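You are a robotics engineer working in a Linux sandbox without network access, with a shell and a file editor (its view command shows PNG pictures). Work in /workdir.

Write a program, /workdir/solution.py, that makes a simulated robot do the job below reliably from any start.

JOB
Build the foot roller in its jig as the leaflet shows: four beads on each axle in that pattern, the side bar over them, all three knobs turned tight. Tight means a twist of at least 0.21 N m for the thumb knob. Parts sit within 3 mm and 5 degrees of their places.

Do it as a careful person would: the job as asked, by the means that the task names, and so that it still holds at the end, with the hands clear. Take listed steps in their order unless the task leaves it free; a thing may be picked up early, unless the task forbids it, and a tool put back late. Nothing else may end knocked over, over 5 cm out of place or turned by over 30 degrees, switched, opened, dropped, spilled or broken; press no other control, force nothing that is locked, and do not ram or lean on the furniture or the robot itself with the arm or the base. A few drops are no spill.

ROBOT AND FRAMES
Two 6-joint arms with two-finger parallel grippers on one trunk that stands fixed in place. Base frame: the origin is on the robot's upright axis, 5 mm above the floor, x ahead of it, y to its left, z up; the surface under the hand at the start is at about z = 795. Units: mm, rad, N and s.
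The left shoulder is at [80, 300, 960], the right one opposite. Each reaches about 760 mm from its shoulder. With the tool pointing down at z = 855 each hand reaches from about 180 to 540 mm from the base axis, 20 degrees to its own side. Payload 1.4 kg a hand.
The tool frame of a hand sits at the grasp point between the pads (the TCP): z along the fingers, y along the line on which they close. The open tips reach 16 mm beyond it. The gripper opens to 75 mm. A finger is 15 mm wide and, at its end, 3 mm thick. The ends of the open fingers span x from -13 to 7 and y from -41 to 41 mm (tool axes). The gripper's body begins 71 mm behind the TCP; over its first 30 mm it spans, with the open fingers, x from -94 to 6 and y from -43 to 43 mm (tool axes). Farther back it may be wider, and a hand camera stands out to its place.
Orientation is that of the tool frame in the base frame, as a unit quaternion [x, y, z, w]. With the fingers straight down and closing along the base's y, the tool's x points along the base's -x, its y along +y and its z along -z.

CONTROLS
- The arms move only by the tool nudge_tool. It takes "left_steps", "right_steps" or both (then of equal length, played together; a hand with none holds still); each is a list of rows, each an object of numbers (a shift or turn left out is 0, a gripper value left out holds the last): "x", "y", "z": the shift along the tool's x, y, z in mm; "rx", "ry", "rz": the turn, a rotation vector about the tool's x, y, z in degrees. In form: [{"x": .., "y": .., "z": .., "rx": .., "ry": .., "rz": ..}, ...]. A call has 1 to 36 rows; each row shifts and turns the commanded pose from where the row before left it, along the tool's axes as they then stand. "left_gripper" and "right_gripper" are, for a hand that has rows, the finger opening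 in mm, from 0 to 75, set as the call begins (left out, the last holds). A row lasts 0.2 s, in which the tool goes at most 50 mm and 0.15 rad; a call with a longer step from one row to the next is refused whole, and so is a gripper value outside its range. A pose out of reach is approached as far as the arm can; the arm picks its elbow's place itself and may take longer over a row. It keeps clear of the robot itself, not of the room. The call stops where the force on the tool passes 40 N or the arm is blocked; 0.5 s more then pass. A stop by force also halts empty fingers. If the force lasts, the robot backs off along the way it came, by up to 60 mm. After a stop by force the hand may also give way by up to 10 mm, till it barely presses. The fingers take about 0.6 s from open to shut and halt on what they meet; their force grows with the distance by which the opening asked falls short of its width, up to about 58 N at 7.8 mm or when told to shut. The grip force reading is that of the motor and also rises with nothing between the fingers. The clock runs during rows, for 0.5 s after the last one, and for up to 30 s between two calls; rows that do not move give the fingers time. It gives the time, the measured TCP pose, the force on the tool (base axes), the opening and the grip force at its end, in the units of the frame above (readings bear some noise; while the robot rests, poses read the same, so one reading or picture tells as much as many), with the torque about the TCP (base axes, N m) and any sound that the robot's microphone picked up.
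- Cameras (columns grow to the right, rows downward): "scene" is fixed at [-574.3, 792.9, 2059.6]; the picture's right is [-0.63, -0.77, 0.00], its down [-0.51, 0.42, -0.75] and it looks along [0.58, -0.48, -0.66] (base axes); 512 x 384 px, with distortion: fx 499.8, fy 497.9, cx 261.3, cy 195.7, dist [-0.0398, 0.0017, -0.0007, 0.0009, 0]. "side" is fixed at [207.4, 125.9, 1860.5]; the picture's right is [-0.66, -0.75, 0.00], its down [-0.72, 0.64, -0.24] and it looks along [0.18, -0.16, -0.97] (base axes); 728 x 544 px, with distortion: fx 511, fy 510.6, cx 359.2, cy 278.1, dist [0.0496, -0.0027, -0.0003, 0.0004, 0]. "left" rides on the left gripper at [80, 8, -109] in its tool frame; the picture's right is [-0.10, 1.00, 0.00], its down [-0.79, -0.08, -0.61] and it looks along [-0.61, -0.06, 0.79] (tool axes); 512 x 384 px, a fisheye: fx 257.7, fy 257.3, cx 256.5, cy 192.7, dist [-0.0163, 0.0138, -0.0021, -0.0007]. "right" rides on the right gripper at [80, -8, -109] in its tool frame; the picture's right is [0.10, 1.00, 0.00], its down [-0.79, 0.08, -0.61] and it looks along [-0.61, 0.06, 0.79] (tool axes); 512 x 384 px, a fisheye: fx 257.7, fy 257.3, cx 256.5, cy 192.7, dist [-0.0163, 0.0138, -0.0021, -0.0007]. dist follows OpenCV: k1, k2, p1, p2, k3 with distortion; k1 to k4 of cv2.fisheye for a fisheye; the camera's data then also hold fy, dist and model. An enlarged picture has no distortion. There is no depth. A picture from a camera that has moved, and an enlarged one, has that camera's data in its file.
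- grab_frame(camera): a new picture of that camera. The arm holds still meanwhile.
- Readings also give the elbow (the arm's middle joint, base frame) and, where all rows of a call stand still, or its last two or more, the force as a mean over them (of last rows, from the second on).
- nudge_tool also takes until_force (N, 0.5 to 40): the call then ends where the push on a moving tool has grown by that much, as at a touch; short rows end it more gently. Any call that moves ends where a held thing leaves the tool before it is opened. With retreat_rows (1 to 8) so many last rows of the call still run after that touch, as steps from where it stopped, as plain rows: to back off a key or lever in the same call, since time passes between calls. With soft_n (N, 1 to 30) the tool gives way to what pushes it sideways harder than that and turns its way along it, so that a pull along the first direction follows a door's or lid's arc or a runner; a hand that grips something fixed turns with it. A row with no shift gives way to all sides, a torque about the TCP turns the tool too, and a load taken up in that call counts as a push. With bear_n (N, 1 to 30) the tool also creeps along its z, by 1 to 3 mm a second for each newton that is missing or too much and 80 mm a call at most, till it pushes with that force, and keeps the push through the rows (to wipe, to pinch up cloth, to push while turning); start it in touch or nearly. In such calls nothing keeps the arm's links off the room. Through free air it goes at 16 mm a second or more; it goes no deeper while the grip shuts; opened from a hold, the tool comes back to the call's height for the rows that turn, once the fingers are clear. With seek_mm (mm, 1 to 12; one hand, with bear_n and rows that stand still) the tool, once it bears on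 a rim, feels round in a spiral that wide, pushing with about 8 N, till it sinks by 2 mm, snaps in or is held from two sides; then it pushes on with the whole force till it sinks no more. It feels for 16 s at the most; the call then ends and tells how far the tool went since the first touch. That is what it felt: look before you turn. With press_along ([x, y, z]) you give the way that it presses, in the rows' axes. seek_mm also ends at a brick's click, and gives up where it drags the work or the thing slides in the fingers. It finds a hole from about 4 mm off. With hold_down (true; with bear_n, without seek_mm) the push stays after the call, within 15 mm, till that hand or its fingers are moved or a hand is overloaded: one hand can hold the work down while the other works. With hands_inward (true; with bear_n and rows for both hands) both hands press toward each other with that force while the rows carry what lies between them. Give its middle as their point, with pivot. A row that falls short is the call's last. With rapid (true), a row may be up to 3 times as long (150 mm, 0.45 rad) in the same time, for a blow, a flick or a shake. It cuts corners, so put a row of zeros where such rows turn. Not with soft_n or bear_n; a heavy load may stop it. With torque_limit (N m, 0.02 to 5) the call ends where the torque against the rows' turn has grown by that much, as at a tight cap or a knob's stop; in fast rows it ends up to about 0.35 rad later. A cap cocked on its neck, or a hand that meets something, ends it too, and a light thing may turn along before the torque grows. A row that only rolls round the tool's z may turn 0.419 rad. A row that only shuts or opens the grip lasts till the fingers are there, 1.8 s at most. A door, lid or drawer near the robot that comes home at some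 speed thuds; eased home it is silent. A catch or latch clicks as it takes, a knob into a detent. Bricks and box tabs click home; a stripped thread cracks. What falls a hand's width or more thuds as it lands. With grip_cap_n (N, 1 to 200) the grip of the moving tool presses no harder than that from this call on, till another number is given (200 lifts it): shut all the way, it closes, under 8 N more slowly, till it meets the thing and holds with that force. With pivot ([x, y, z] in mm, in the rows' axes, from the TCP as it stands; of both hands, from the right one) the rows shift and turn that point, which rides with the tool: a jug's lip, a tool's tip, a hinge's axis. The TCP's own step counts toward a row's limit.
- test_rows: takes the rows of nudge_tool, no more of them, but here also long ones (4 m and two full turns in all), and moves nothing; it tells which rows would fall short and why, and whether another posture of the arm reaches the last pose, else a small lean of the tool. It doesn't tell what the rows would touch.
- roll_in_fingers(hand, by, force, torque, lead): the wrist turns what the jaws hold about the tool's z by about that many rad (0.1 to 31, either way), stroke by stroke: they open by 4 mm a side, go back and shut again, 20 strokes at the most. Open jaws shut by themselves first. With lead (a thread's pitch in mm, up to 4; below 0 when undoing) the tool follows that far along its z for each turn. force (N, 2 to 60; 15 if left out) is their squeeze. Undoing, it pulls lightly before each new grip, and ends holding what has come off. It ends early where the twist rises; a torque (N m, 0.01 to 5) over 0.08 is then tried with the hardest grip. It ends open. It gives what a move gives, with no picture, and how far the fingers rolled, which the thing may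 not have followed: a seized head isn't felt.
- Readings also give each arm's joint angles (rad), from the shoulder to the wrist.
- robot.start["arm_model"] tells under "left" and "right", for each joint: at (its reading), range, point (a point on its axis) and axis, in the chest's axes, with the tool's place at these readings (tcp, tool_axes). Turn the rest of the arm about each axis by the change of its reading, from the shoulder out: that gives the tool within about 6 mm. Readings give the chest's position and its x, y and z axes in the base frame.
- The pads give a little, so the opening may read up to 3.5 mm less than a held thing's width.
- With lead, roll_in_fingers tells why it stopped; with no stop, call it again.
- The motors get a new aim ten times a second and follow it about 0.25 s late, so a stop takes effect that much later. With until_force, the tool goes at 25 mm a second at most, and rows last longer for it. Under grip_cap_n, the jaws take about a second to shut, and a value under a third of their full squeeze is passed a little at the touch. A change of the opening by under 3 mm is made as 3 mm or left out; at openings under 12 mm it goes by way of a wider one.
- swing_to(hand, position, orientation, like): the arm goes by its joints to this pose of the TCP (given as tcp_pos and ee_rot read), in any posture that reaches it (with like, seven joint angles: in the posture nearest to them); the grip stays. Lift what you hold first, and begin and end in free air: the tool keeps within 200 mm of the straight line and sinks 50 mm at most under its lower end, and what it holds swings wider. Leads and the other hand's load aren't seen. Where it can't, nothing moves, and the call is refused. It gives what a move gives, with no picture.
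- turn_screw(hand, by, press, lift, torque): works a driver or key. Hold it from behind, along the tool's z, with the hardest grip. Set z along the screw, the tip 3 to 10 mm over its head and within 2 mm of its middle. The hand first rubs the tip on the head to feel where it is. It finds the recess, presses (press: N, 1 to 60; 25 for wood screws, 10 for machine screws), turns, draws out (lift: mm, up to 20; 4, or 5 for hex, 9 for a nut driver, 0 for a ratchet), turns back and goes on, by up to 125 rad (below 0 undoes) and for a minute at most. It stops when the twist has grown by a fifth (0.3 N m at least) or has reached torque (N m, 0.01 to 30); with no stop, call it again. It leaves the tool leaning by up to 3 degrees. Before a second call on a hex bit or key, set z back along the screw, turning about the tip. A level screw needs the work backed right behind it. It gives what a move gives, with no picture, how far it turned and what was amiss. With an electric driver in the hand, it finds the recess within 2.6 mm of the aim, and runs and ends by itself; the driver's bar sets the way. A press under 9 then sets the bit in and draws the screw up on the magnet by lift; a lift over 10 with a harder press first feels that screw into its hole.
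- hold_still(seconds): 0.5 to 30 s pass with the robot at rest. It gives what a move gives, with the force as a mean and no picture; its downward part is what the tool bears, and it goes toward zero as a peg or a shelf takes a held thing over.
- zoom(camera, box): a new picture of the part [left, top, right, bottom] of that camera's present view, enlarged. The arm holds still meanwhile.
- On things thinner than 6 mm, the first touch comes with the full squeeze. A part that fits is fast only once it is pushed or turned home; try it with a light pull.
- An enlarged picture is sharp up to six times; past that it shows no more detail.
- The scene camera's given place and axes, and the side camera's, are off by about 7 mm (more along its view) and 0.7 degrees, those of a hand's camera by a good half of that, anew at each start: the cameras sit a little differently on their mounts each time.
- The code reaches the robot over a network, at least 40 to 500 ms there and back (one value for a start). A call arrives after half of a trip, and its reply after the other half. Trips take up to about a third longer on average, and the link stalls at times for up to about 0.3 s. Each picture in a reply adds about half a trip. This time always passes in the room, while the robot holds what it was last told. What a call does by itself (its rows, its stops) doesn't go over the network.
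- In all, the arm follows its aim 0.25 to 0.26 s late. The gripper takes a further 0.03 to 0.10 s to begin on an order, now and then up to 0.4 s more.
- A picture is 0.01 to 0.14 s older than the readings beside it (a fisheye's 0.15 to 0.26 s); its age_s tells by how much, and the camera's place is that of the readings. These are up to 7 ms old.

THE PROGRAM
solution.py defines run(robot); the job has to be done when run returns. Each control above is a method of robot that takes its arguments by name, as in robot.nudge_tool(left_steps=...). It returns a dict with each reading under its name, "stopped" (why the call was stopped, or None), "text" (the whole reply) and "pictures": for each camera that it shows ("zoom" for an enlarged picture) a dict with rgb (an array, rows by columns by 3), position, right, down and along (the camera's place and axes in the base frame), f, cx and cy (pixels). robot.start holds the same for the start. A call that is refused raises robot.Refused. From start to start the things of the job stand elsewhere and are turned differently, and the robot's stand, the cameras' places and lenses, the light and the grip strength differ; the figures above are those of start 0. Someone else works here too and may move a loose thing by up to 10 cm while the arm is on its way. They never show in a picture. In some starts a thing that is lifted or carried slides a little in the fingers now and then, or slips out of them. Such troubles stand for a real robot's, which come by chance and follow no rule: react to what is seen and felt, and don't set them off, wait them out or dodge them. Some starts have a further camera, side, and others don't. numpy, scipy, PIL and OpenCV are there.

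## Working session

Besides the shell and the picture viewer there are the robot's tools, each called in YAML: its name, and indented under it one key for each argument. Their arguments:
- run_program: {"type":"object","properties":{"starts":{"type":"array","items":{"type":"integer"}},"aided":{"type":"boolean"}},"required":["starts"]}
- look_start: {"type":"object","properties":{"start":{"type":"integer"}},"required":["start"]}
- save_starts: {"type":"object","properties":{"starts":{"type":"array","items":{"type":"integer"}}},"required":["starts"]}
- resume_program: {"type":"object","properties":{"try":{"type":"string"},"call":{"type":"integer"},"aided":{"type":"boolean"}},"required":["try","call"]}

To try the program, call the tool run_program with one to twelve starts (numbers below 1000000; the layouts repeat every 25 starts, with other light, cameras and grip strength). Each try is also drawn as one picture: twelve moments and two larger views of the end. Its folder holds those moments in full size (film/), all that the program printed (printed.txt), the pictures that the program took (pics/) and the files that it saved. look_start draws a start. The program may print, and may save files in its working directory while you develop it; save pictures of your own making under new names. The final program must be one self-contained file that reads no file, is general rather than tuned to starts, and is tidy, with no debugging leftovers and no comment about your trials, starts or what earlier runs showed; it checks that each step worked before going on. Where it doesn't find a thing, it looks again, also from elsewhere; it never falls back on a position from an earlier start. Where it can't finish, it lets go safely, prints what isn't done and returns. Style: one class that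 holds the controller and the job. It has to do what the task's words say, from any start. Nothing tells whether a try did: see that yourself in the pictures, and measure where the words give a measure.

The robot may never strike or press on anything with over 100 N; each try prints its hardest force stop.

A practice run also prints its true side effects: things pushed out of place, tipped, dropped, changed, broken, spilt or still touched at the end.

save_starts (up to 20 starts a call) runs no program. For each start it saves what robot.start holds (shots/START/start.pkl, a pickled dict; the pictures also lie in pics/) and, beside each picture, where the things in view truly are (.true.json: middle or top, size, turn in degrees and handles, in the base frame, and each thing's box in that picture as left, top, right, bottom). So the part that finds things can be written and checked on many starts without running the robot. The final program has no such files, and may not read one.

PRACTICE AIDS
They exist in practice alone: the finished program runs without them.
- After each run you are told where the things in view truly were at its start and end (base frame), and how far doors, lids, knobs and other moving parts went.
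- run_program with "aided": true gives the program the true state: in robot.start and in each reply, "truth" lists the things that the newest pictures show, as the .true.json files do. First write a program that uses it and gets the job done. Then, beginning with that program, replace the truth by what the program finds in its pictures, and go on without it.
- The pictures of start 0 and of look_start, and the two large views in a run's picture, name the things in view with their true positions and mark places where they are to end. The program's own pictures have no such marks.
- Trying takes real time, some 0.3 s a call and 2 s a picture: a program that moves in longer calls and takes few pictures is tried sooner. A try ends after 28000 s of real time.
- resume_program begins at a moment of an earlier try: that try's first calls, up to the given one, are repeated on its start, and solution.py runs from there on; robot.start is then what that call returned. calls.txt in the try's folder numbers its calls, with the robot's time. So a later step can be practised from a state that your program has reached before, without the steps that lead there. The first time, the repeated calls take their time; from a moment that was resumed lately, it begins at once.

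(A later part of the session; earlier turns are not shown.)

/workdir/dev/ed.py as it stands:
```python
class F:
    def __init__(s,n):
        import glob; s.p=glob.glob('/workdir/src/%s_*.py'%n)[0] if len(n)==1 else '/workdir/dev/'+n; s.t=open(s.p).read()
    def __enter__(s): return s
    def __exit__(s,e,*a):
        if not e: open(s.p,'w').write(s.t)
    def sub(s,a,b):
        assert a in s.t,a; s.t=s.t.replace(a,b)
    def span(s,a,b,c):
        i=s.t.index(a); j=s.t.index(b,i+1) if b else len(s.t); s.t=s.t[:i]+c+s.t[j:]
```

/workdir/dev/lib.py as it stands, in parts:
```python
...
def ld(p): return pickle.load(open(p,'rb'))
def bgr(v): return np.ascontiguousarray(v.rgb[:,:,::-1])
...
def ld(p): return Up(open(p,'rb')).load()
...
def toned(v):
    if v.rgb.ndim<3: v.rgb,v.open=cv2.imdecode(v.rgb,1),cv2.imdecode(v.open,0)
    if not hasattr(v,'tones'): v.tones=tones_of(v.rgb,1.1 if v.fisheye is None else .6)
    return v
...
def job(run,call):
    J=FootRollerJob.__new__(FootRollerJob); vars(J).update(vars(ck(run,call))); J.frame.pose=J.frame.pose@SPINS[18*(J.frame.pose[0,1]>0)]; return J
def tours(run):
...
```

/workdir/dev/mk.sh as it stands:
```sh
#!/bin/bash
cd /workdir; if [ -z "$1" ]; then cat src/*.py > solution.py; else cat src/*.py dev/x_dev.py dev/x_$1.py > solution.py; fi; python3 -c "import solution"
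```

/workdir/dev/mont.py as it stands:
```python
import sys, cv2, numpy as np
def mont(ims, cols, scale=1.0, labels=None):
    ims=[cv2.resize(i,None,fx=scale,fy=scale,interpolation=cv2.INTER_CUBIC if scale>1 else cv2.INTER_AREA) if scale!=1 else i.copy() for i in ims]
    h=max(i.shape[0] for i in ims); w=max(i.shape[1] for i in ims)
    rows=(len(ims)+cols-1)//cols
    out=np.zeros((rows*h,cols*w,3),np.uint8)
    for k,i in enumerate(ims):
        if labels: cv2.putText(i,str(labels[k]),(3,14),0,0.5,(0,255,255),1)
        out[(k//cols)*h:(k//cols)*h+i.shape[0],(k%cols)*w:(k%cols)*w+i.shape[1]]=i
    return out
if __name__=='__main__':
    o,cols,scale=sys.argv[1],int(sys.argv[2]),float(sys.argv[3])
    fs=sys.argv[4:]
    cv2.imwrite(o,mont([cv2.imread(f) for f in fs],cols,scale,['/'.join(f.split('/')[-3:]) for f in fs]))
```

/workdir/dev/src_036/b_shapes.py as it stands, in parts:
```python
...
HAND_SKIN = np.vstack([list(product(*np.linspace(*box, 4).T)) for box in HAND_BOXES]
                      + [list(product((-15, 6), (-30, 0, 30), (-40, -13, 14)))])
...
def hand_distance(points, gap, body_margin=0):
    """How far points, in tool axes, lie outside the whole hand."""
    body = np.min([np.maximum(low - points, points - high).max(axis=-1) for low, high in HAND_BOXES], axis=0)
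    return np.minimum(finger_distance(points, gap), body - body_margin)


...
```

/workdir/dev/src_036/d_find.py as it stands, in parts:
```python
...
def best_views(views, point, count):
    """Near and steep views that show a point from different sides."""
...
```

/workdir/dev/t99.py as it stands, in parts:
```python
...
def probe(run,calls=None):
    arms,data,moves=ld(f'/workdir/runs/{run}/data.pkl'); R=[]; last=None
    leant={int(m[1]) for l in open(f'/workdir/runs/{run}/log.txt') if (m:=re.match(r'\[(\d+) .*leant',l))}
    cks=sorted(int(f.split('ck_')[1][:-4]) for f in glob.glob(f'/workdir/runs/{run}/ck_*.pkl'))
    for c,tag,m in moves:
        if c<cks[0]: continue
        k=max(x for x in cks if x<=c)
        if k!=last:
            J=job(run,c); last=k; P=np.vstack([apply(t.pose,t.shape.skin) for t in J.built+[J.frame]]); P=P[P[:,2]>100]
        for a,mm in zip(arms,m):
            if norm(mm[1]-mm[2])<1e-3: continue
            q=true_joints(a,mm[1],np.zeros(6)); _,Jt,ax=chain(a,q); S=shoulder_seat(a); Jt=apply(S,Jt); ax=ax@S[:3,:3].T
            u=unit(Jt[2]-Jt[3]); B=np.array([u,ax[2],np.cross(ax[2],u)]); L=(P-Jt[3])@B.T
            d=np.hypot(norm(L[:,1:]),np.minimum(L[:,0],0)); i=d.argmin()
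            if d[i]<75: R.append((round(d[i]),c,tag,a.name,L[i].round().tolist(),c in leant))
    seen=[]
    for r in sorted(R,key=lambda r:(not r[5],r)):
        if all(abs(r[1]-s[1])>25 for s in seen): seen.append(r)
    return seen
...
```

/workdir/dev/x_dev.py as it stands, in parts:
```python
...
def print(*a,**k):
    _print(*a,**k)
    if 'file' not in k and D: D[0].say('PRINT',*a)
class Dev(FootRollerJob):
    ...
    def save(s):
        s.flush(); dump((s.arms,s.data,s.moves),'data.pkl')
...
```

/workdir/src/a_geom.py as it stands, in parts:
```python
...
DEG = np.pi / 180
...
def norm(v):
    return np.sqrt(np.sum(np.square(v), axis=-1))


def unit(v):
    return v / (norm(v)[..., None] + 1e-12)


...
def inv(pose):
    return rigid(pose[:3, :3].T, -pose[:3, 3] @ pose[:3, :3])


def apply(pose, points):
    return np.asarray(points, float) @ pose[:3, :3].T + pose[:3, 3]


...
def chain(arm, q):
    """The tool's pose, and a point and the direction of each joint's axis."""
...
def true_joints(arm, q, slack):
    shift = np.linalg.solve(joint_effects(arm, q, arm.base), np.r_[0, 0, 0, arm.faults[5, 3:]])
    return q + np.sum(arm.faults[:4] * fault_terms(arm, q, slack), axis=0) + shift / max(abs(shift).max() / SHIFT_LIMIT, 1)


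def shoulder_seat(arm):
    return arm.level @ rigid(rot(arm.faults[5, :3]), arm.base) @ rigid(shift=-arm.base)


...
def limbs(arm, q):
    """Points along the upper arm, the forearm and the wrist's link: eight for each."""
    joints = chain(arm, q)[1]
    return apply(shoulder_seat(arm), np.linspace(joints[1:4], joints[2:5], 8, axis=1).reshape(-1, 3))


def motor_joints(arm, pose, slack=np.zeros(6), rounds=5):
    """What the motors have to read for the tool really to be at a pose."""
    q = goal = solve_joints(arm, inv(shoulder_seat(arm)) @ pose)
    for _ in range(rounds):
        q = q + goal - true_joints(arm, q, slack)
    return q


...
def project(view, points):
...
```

```bash
cd /workdir/dev && export OMP_NUM_THREADS=1; cat > t100.py <<'E'
from lib import *
for run,k,c0 in (('036_start108',1,920),('029_start27',1,None),('029_start26',0,None)):
    import re
    leant=[int(m[1]) for l in open(f'/workdir/runs/{run}/log.txt') if (m:=re.match(r'\[(\d+) .*leant',l))]
    arms,data,moves=ld(f'/workdir/runs/{run}/data.pkl'); J=job(run,leant[0]); a=arms[k]
    for c,tag,m in moves:
        if c in (leant[1],leant[-2]):
            q=true_joints(a,m[k][1],np.zeros(6)); T,Jt,ax=chain(a,q); S=shoulder_seat(a); T=S@T; Jt=apply(S,Jt); ax=ax@S[:3,:3].T
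            L=limbs(a,q)[8:]; D=norm(J.clutter[:,None]-L); i,j=np.unravel_index(D.argmin(),D.shape)
            print(run,c,tag,'q',(q/DEG).round(),'tcp',T[:3,3].round(),'knuckle',Jt[3].round(),'wrist',Jt[4].round(),'axis',ax[3],ax[4],'nearest',J.clutter[i].round(),round(D.min()),j,'hand',hand_distance(apply(inv(T),J.clutter),40).min().round())
            if c0 and c==leant[-2]: Z=(T,Jt,J)
T,Jt,J=Z; run='036_start108'
V=[toned(v) for v in tours(run)[-1]]; C=J.clutter[:len(J.clutter)//4]; out=[]
for v in best_views(V,Jt[3]*[1,1,.5],4):
    im=cv2.resize(bgr(v),None,fx=1,fy=1)
    for P,col,r in ((C,(0,255,0),2),(Jt[3:5],(0,0,255),5),(Jt[3:5]*[1,1,0]+[0,0,60],(255,0,0),5),(apply(T,HAND_SKIN[64:128]),(0,255,255),1)):
        for u in project(v,P): cv2.circle(im,tuple(int(x) for x in np.clip(u,-1e4,1e4)),r,col,-1)
    out.append(im[::-1,::-1])
cv2.imwrite('/workdir/v/a.png',np.vstack([np.hstack(out[:2]),np.hstack(out[2:])]))
E
python3 t100.py | cut -c1-300
```

```text
036_start108 916 take q [ 36.  28. 115.  36.  24. -91.] tcp [ 403. -187.   38.] knuckle [ 331. -102.  244.] wrist [ 334. -101.  170.] axis [-0.58  0.81 -0.01] [-0.81 -0.58 -0.04] nearest [ 487. -358.   63.] 317 15 hand 150.0
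036_start108 922 take q [ 36.  28. 115.  36.  24. -91.] tcp [ 405. -187.   38.] knuckle [ 333. -103.  245.] wrist [ 336. -101.  171.] axis [-0.58  0.81 -0.01] [-0.81 -0.58 -0.04] nearest [ 487. -358.   63.] 316 15 hand 149.0
029_start27 1330  q [ 17.  27. 114.  38.  28. -68.] tcp [ 405. -314.   44.] knuckle [ 382. -199.  245.] wrist [ 384. -199.  171.] axis [-0.29  0.96 -0.01] [-0.96 -0.29 -0.02] nearest [ 551. -425.   58.] 303 15 hand 103.0
029_start27 1341  q [ 17.  27. 115.  36.  29. -68.] tcp [ 409. -312.   44.] knuckle [ 379. -199.  244.] wrist [ 384. -198.  170.] axis [-0.3   0.96 -0.01] [-0.95 -0.3  -0.06] nearest [ 551. -425.   58.] 304 15 hand 96.0
029_start26 815  q [ 20.  55.  76.  91.  47. -33.] tcp [407. 279.  99.] knuckle [492. 456. 203.] wrist [446. 439. 147.] axis [-0.34  0.94 -0.  ] [-0.71 -0.25  0.66] nearest [512. 438.  75.] 98 15 hand 9.0
```

View /workdir/v/a.png

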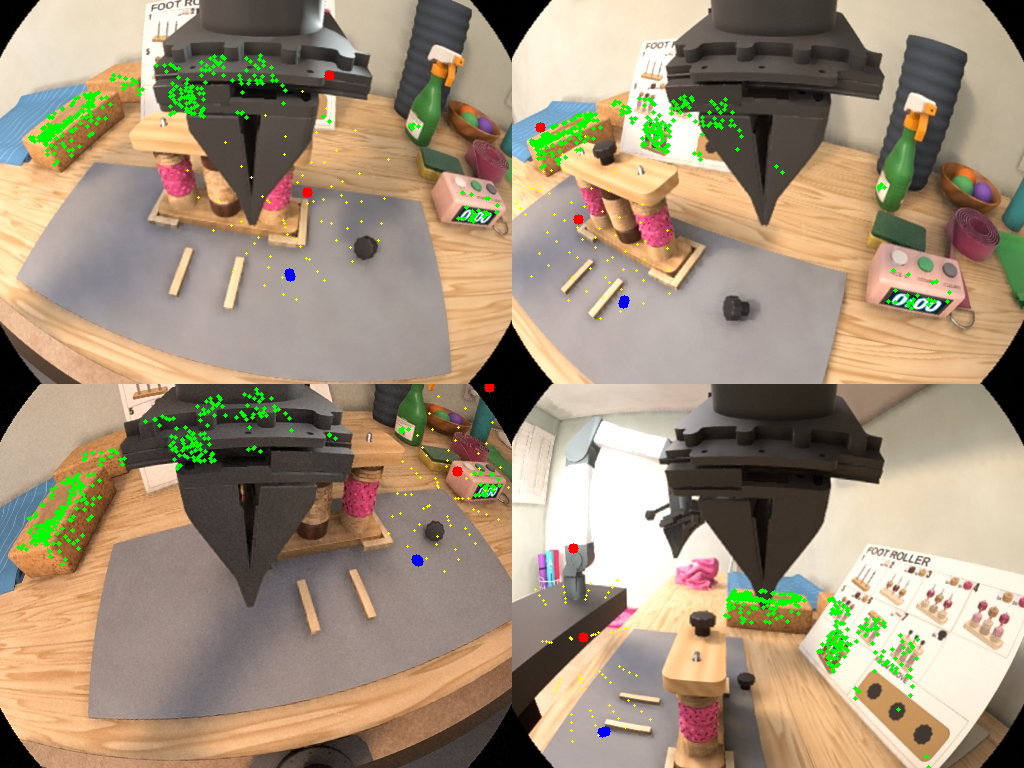

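```bash
cd /workdir/dev && export OMP_NUM_THREADS=1; python3 - <<'E'
s=open('t99.py').read()
s=s.replace("u=unit(Jt[2]-Jt[3]); B=np.array([u,ax[2],np.cross(ax[2],u)]); L=(P-Jt[3])@B.T","u=-ax[4]; B=np.array([u,ax[2],unit(Jt[4]-Jt[3])]); L=(P-Jt[4])@B.T")
s=s.replace("np.minimum(L[:,0],0))","L[:,0]-np.clip(L[:,0],40,80))").replace("d[i]<75","d[i]<55")
open('t101.py','w').write(s)
E
python3 t101.py | cut -c1-300 | head -24
python3 - <<'E'
import pickle,glob,numpy as np
p=sorted(glob.glob('/workdir/shots/*/start.pkl'))[0]; s=pickle.load(open(p,'rb')); m=s['arm_model']['right']
print(np.round(m['point'])[3:],np.round(m['axis'],2)[3:],m['tcp'])
from PIL import Image
im=Image.open(sorted(glob.glob('/workdir/runs/034_start123/film/*.png'))[0]); print(im.size); im.resize((im.width*2,im.height*2),Image.LANCZOS).save('/workdir/v/a.png')
E
```

```text
(13, 1337, '', 'right', [87.0, 11.0, -0.0], True, '029_start27')
(22, 1028, '', 'left', [99.0, 9.0, -5.0], False, '029_start37')
(28, 920, 'take', 'right', [87.0, -2.0, 27.0], True, '036_start108')
(41, 968, '', 'right', [73.0, 32.0, 26.0], False, '032_start83')
(42, 761, 'take', 'right', [99.0, -1.0, 38.0], False, '029_start48')
(42, 798, '', 'right', [111.0, -25.0, -11.0], False, '032_start76')
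(43, 1198, '', 'right', [95.0, 22.0, 34.0], False, '028_start41')
(43, 1644, 'take', 'right', [93.0, 38.0, 17.0], False, '029_start26')
(46, 1314, 'take', 'right', [98.0, 21.0, 38.0], False, '028_start41')
(47, 730, 'take', 'right', [98.0, 19.0, 40.0], False, '032_start91')
(48, 1016, 'take', 'right', [97.0, 20.0, 41.0], False, '028_start41')
(50, 712, 'take', 'right', [98.0, 19.0, 43.0], False, '031_start66')
(51, 1214, 'take', 'left', [115.0, -31.0, 21.0], False, '029_start31')
(53, 499, 'take', 'right', [89.0, -3.0, 52.0], False, '036_start107')
(53, 733, 'take', 'right', [90.0, -2.0, 52.0], False, '033_start82')
(53, 1266, 'take', 'right', [89.0, -5.0, 52.0], False, '029_start32')
(54, 1065, '', 'left', [101.0, -50.0, 3.0], False, '031_start55')
(54, 1098, 'take', 'left', [120.0, 20.0, 30.0], False, '029_start33')
[(13, 1337, '', 'right', [87.0, 11.0, -0.0], True, '029_start27'), (28, 920, 'take', 'right', [87.0, -2.0, 27.0], True, '036_start108')]
[[ 199. -299.  236.]
 [ 441. -296.  163.]
 [ 480. -296.   89.]
 [ 440. -297.   54.]] [[-0.01  1.    0.  ]
 [-0.01  1.    0.  ]
 [-1.   -0.01  0.  ]
 [-0.   -0.01 -1.  ]] [396.1, -299.2, -77.3]
(640, 400)
```

View /workdir/v/a.png

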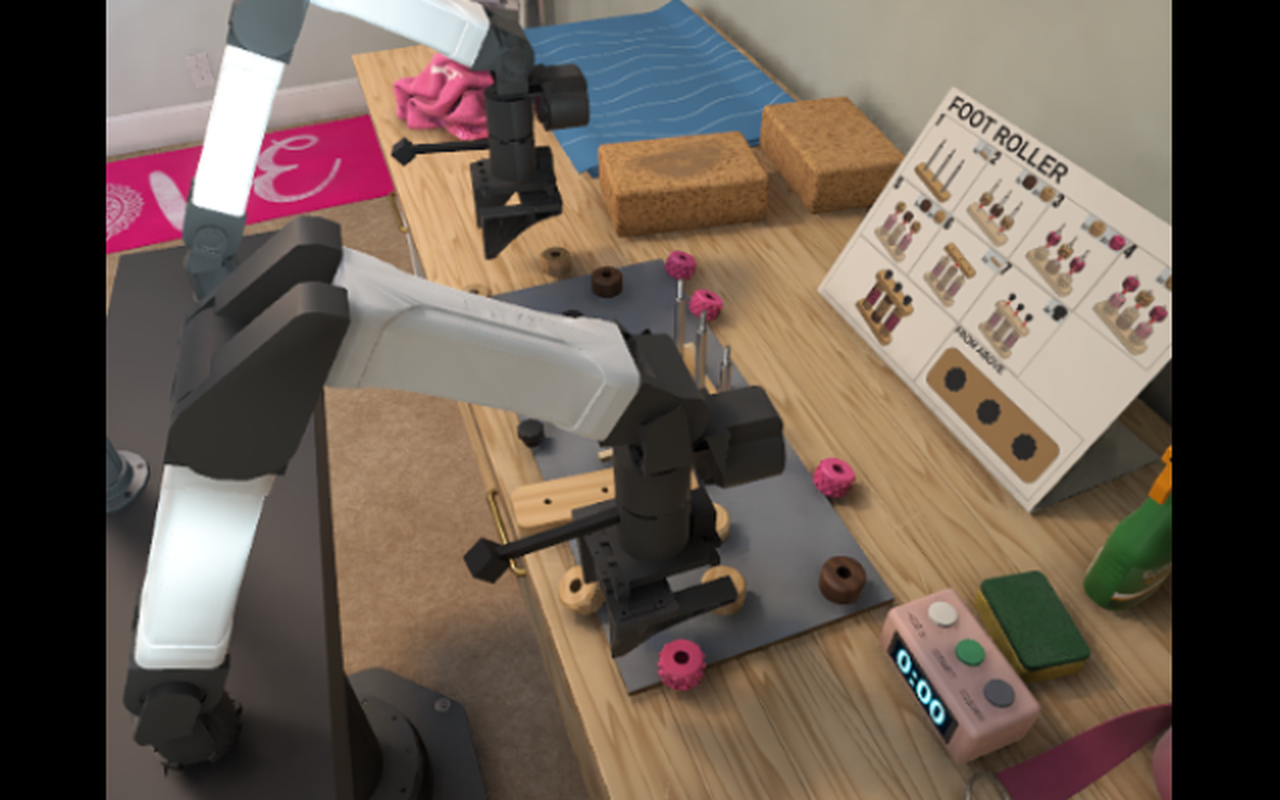

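```bash
cd /workdir/dev && export OMP_NUM_THREADS=1; python3 - <<'E'
from ed import F
with F('a') as f:
    f.span("def limbs(","def motor_joints(",'''def limbs(arm, q):
    """Points along the upper arm and the forearm, eight each, then in the wrist and in its motor, which stands out."""
    _, (_, shoulder, elbow, knuckle, wrist, _), axes = chain(arm, q)
    points = [*np.linspace(shoulder, elbow, 8), *np.linspace(elbow, knuckle, 8), wrist, wrist - 60 * axes[4]]
    return apply(shoulder_seat(arm), points)


''')
with F('e') as f:
    f.sub("limbs(arm, q)[[*range(8, 16), -1]]","limbs(arm, q)[8:]")
with F('f') as f:
    f.sub("limbs(other, other.joints)[8:16]","limbs(other, other.joints)[8:]")
E
cat > t102.py <<'E'
from lib import *
import re
A=[];B=[]
for d in sorted(glob.glob('/workdir/runs/03[1236]*')+glob.glob('/workdir/runs/02[789]*')):
    run=d.split('/')[-1]; arms,data,moves=ld(d+'/data.pkl'); R=[]; Q=[]
    txt=open(d+'/log.txt').read()
    meet={int(x) for x in re.findall(r'\[(\d+) .*meet the other',txt)}; body={int(x):h for x,h in re.findall(r'\[(\d+) \d+\] TEXT (\w+) .*meet the robot',txt)}
    for c,tag,m in moves:
        L=[limbs(a,mm[1]) for a,mm in zip(arms,m)]; D=norm(L[0][:,None]-L[1])
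        if D.min()<170: R.append((round(D.min()),c,tag,[int(i) for i in np.unravel_index(D.argmin(),D.shape)],any(abs(c-x)<9 for x in meet),run))
        for a,mm in zip(arms,m):
            if norm(mm[1]-mm[2])<1e-3 and body.get(c)!=a.name: continue
            T=chain(a,mm[1])[0]; cam=apply(T,[80,0,-121]); P=apply(T,HAND_SKIN); dd_=np.hypot(np.maximum(P[:,0]-180,0),np.maximum(P[:,2]-880,0))
            if dd_.min()<30 or body.get(c)==a.name: Q.append((round(dd_.min()),c,tag,a.name,int(dd_.argmin()//64),P[dd_.argmin()].round().tolist(),cam.round().tolist(),any(abs(c-x)<5 and h==a.name for x,h in body.items()),run))
    for X,Y in ((R,A),(Q,B)):
        seen=[]
        for r in sorted(X):
            if all(abs(r[1]-s[1])>60 for s in seen): seen.append(r)
        Y+=seen
for r in sorted(A)[:12]: print(r)
for r in sorted(B)[:14]+[r for r in sorted(B)[14:] if r[-2]]: print(r)
E
python3 t102.py | cut -c1-200 | head -40
```

```text
(101, 865, '', [17, 9], True, '033_start81')
(101, 928, 'enter', [17, 9], True, '033_start81')
(101, 989, '', [17, 9], False, '033_start81')
(120, 718, '', [17, 9], False, '032_start94')
(129, 803, '', [17, 2], False, '032_start90')
(129, 858, '', [17, 9], False, '032_start94')
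(130, 511, '', [17, 9], False, '031_start69')
(133, 990, '', [11, 17], False, '029_start26')
(136, 787, 'enter', [17, 10], False, '028_start44')
(145, 907, '', [16, 17], False, '029_start47')
(146, 502, '', [17, 12], False, '028_start46')
(148, 619, '', [17, 11], False, '036_start111')
(0, 106, 'take', 'right', 3, [179.0, -300.0, 850.0], [207.0, -296.0, 850.0], False, '032_start83')
(0, 107, 'take', 'right', 3, [176.0, -309.0, 850.0], [197.0, -290.0, 850.0], False, '028_start43')
(0, 112, 'take', 'right', 3, [178.0, -282.0, 878.0], [196.0, -290.0, 863.0], False, '029_start33')
(0, 113, 'take', 'right', 3, [179.0, -257.0, 852.0], [207.0, -263.0, 854.0], False, '028_start36')
(0, 117, 'take', 'left', 0, [170.0, 40.0, 879.0], [82.0, 97.0, 881.0], True, '027_start24')
(0, 120, 'take', 'right', 3, [180.0, -288.0, 854.0], [203.0, -305.0, 854.0], False, '036_start118')
(0, 139, 'take', 'left', 3, [180.0, 203.0, 862.0], [203.0, 210.0, 855.0], False, '028_start45')
(0, 141, 'take', 'left', 3, [174.0, 250.0, 852.0], [197.0, 266.0, 852.0], False, '031_start58')
(0, 142, 'take', 'left', 3, [175.0, 269.0, 851.0], [200.0, 283.0, 850.0], False, '036_start108')
(0, 144, 'take', 'left', 3, [180.0, 281.0, 850.0], [208.0, 287.0, 851.0], False, '029_start26')
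(0, 176, 'take', 'right', 3, [180.0, -241.0, 873.0], [187.0, -258.0, 888.0], False, '031_start50')
(0, 177, 'take', 'right', 3, [174.0, -245.0, 875.0], [189.0, -258.0, 895.0], False, '036_start100')
(0, 190, 'take', 'left', 3, [179.0, 292.0, 843.0], [205.0, 281.0, 848.0], False, '033_start75')
(0, 240, 'take', 'right', 3, [176.0, -245.0, 875.0], [198.0, -238.0, 886.0], False, '031_start53')
(0, 342, 'take', 'left', 4, [180.0, -226.0, 867.0], [310.0, -150.0, 940.0], True, '036_start108')
(0, 358, 'take', 'left', 4, [177.0, -227.0, 872.0], [304.0, -147.0, 947.0], True, '031_start58')
(0, 1004, 'take', 'right', 3, [115.0, -196.0, 879.0], [102.0, -179.0, 890.0], True, '028_start43')
(2, 121, 'take', 'right', 0, [170.0, -366.0, 882.0], [294.0, -280.0, 935.0], True, '027_start14')
```

```bash
cd /workdir/dev && python3 - <<'E'
from ed import F
with F('e') as f:
    f.sub("limbs(arm, q)).min() > 180)","limbs(arm, q)).min() > 140)")
E
export OMP_NUM_THREADS=1; (timeout 500 python3 t98.py 23 > o1.txt 2>&1 &) ; timeout 500 python3 t98.py 16 > o2.txt 2>&1; sleep 45; cat o1.txt o2.txt; cd ..; dev/mk.sh j
```

```text
23  s11 g12 g12 g11 k12 k12 g11 k12w-4 k11w-4 s11 g11>g11 g11 B7w-11 T12 T12 T11 89s
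16  s11 g12 g12 g12 k12 k12 g12 k12 k11 s11>s11 g11 g8 B11 T12 T12 T-1 110s
```

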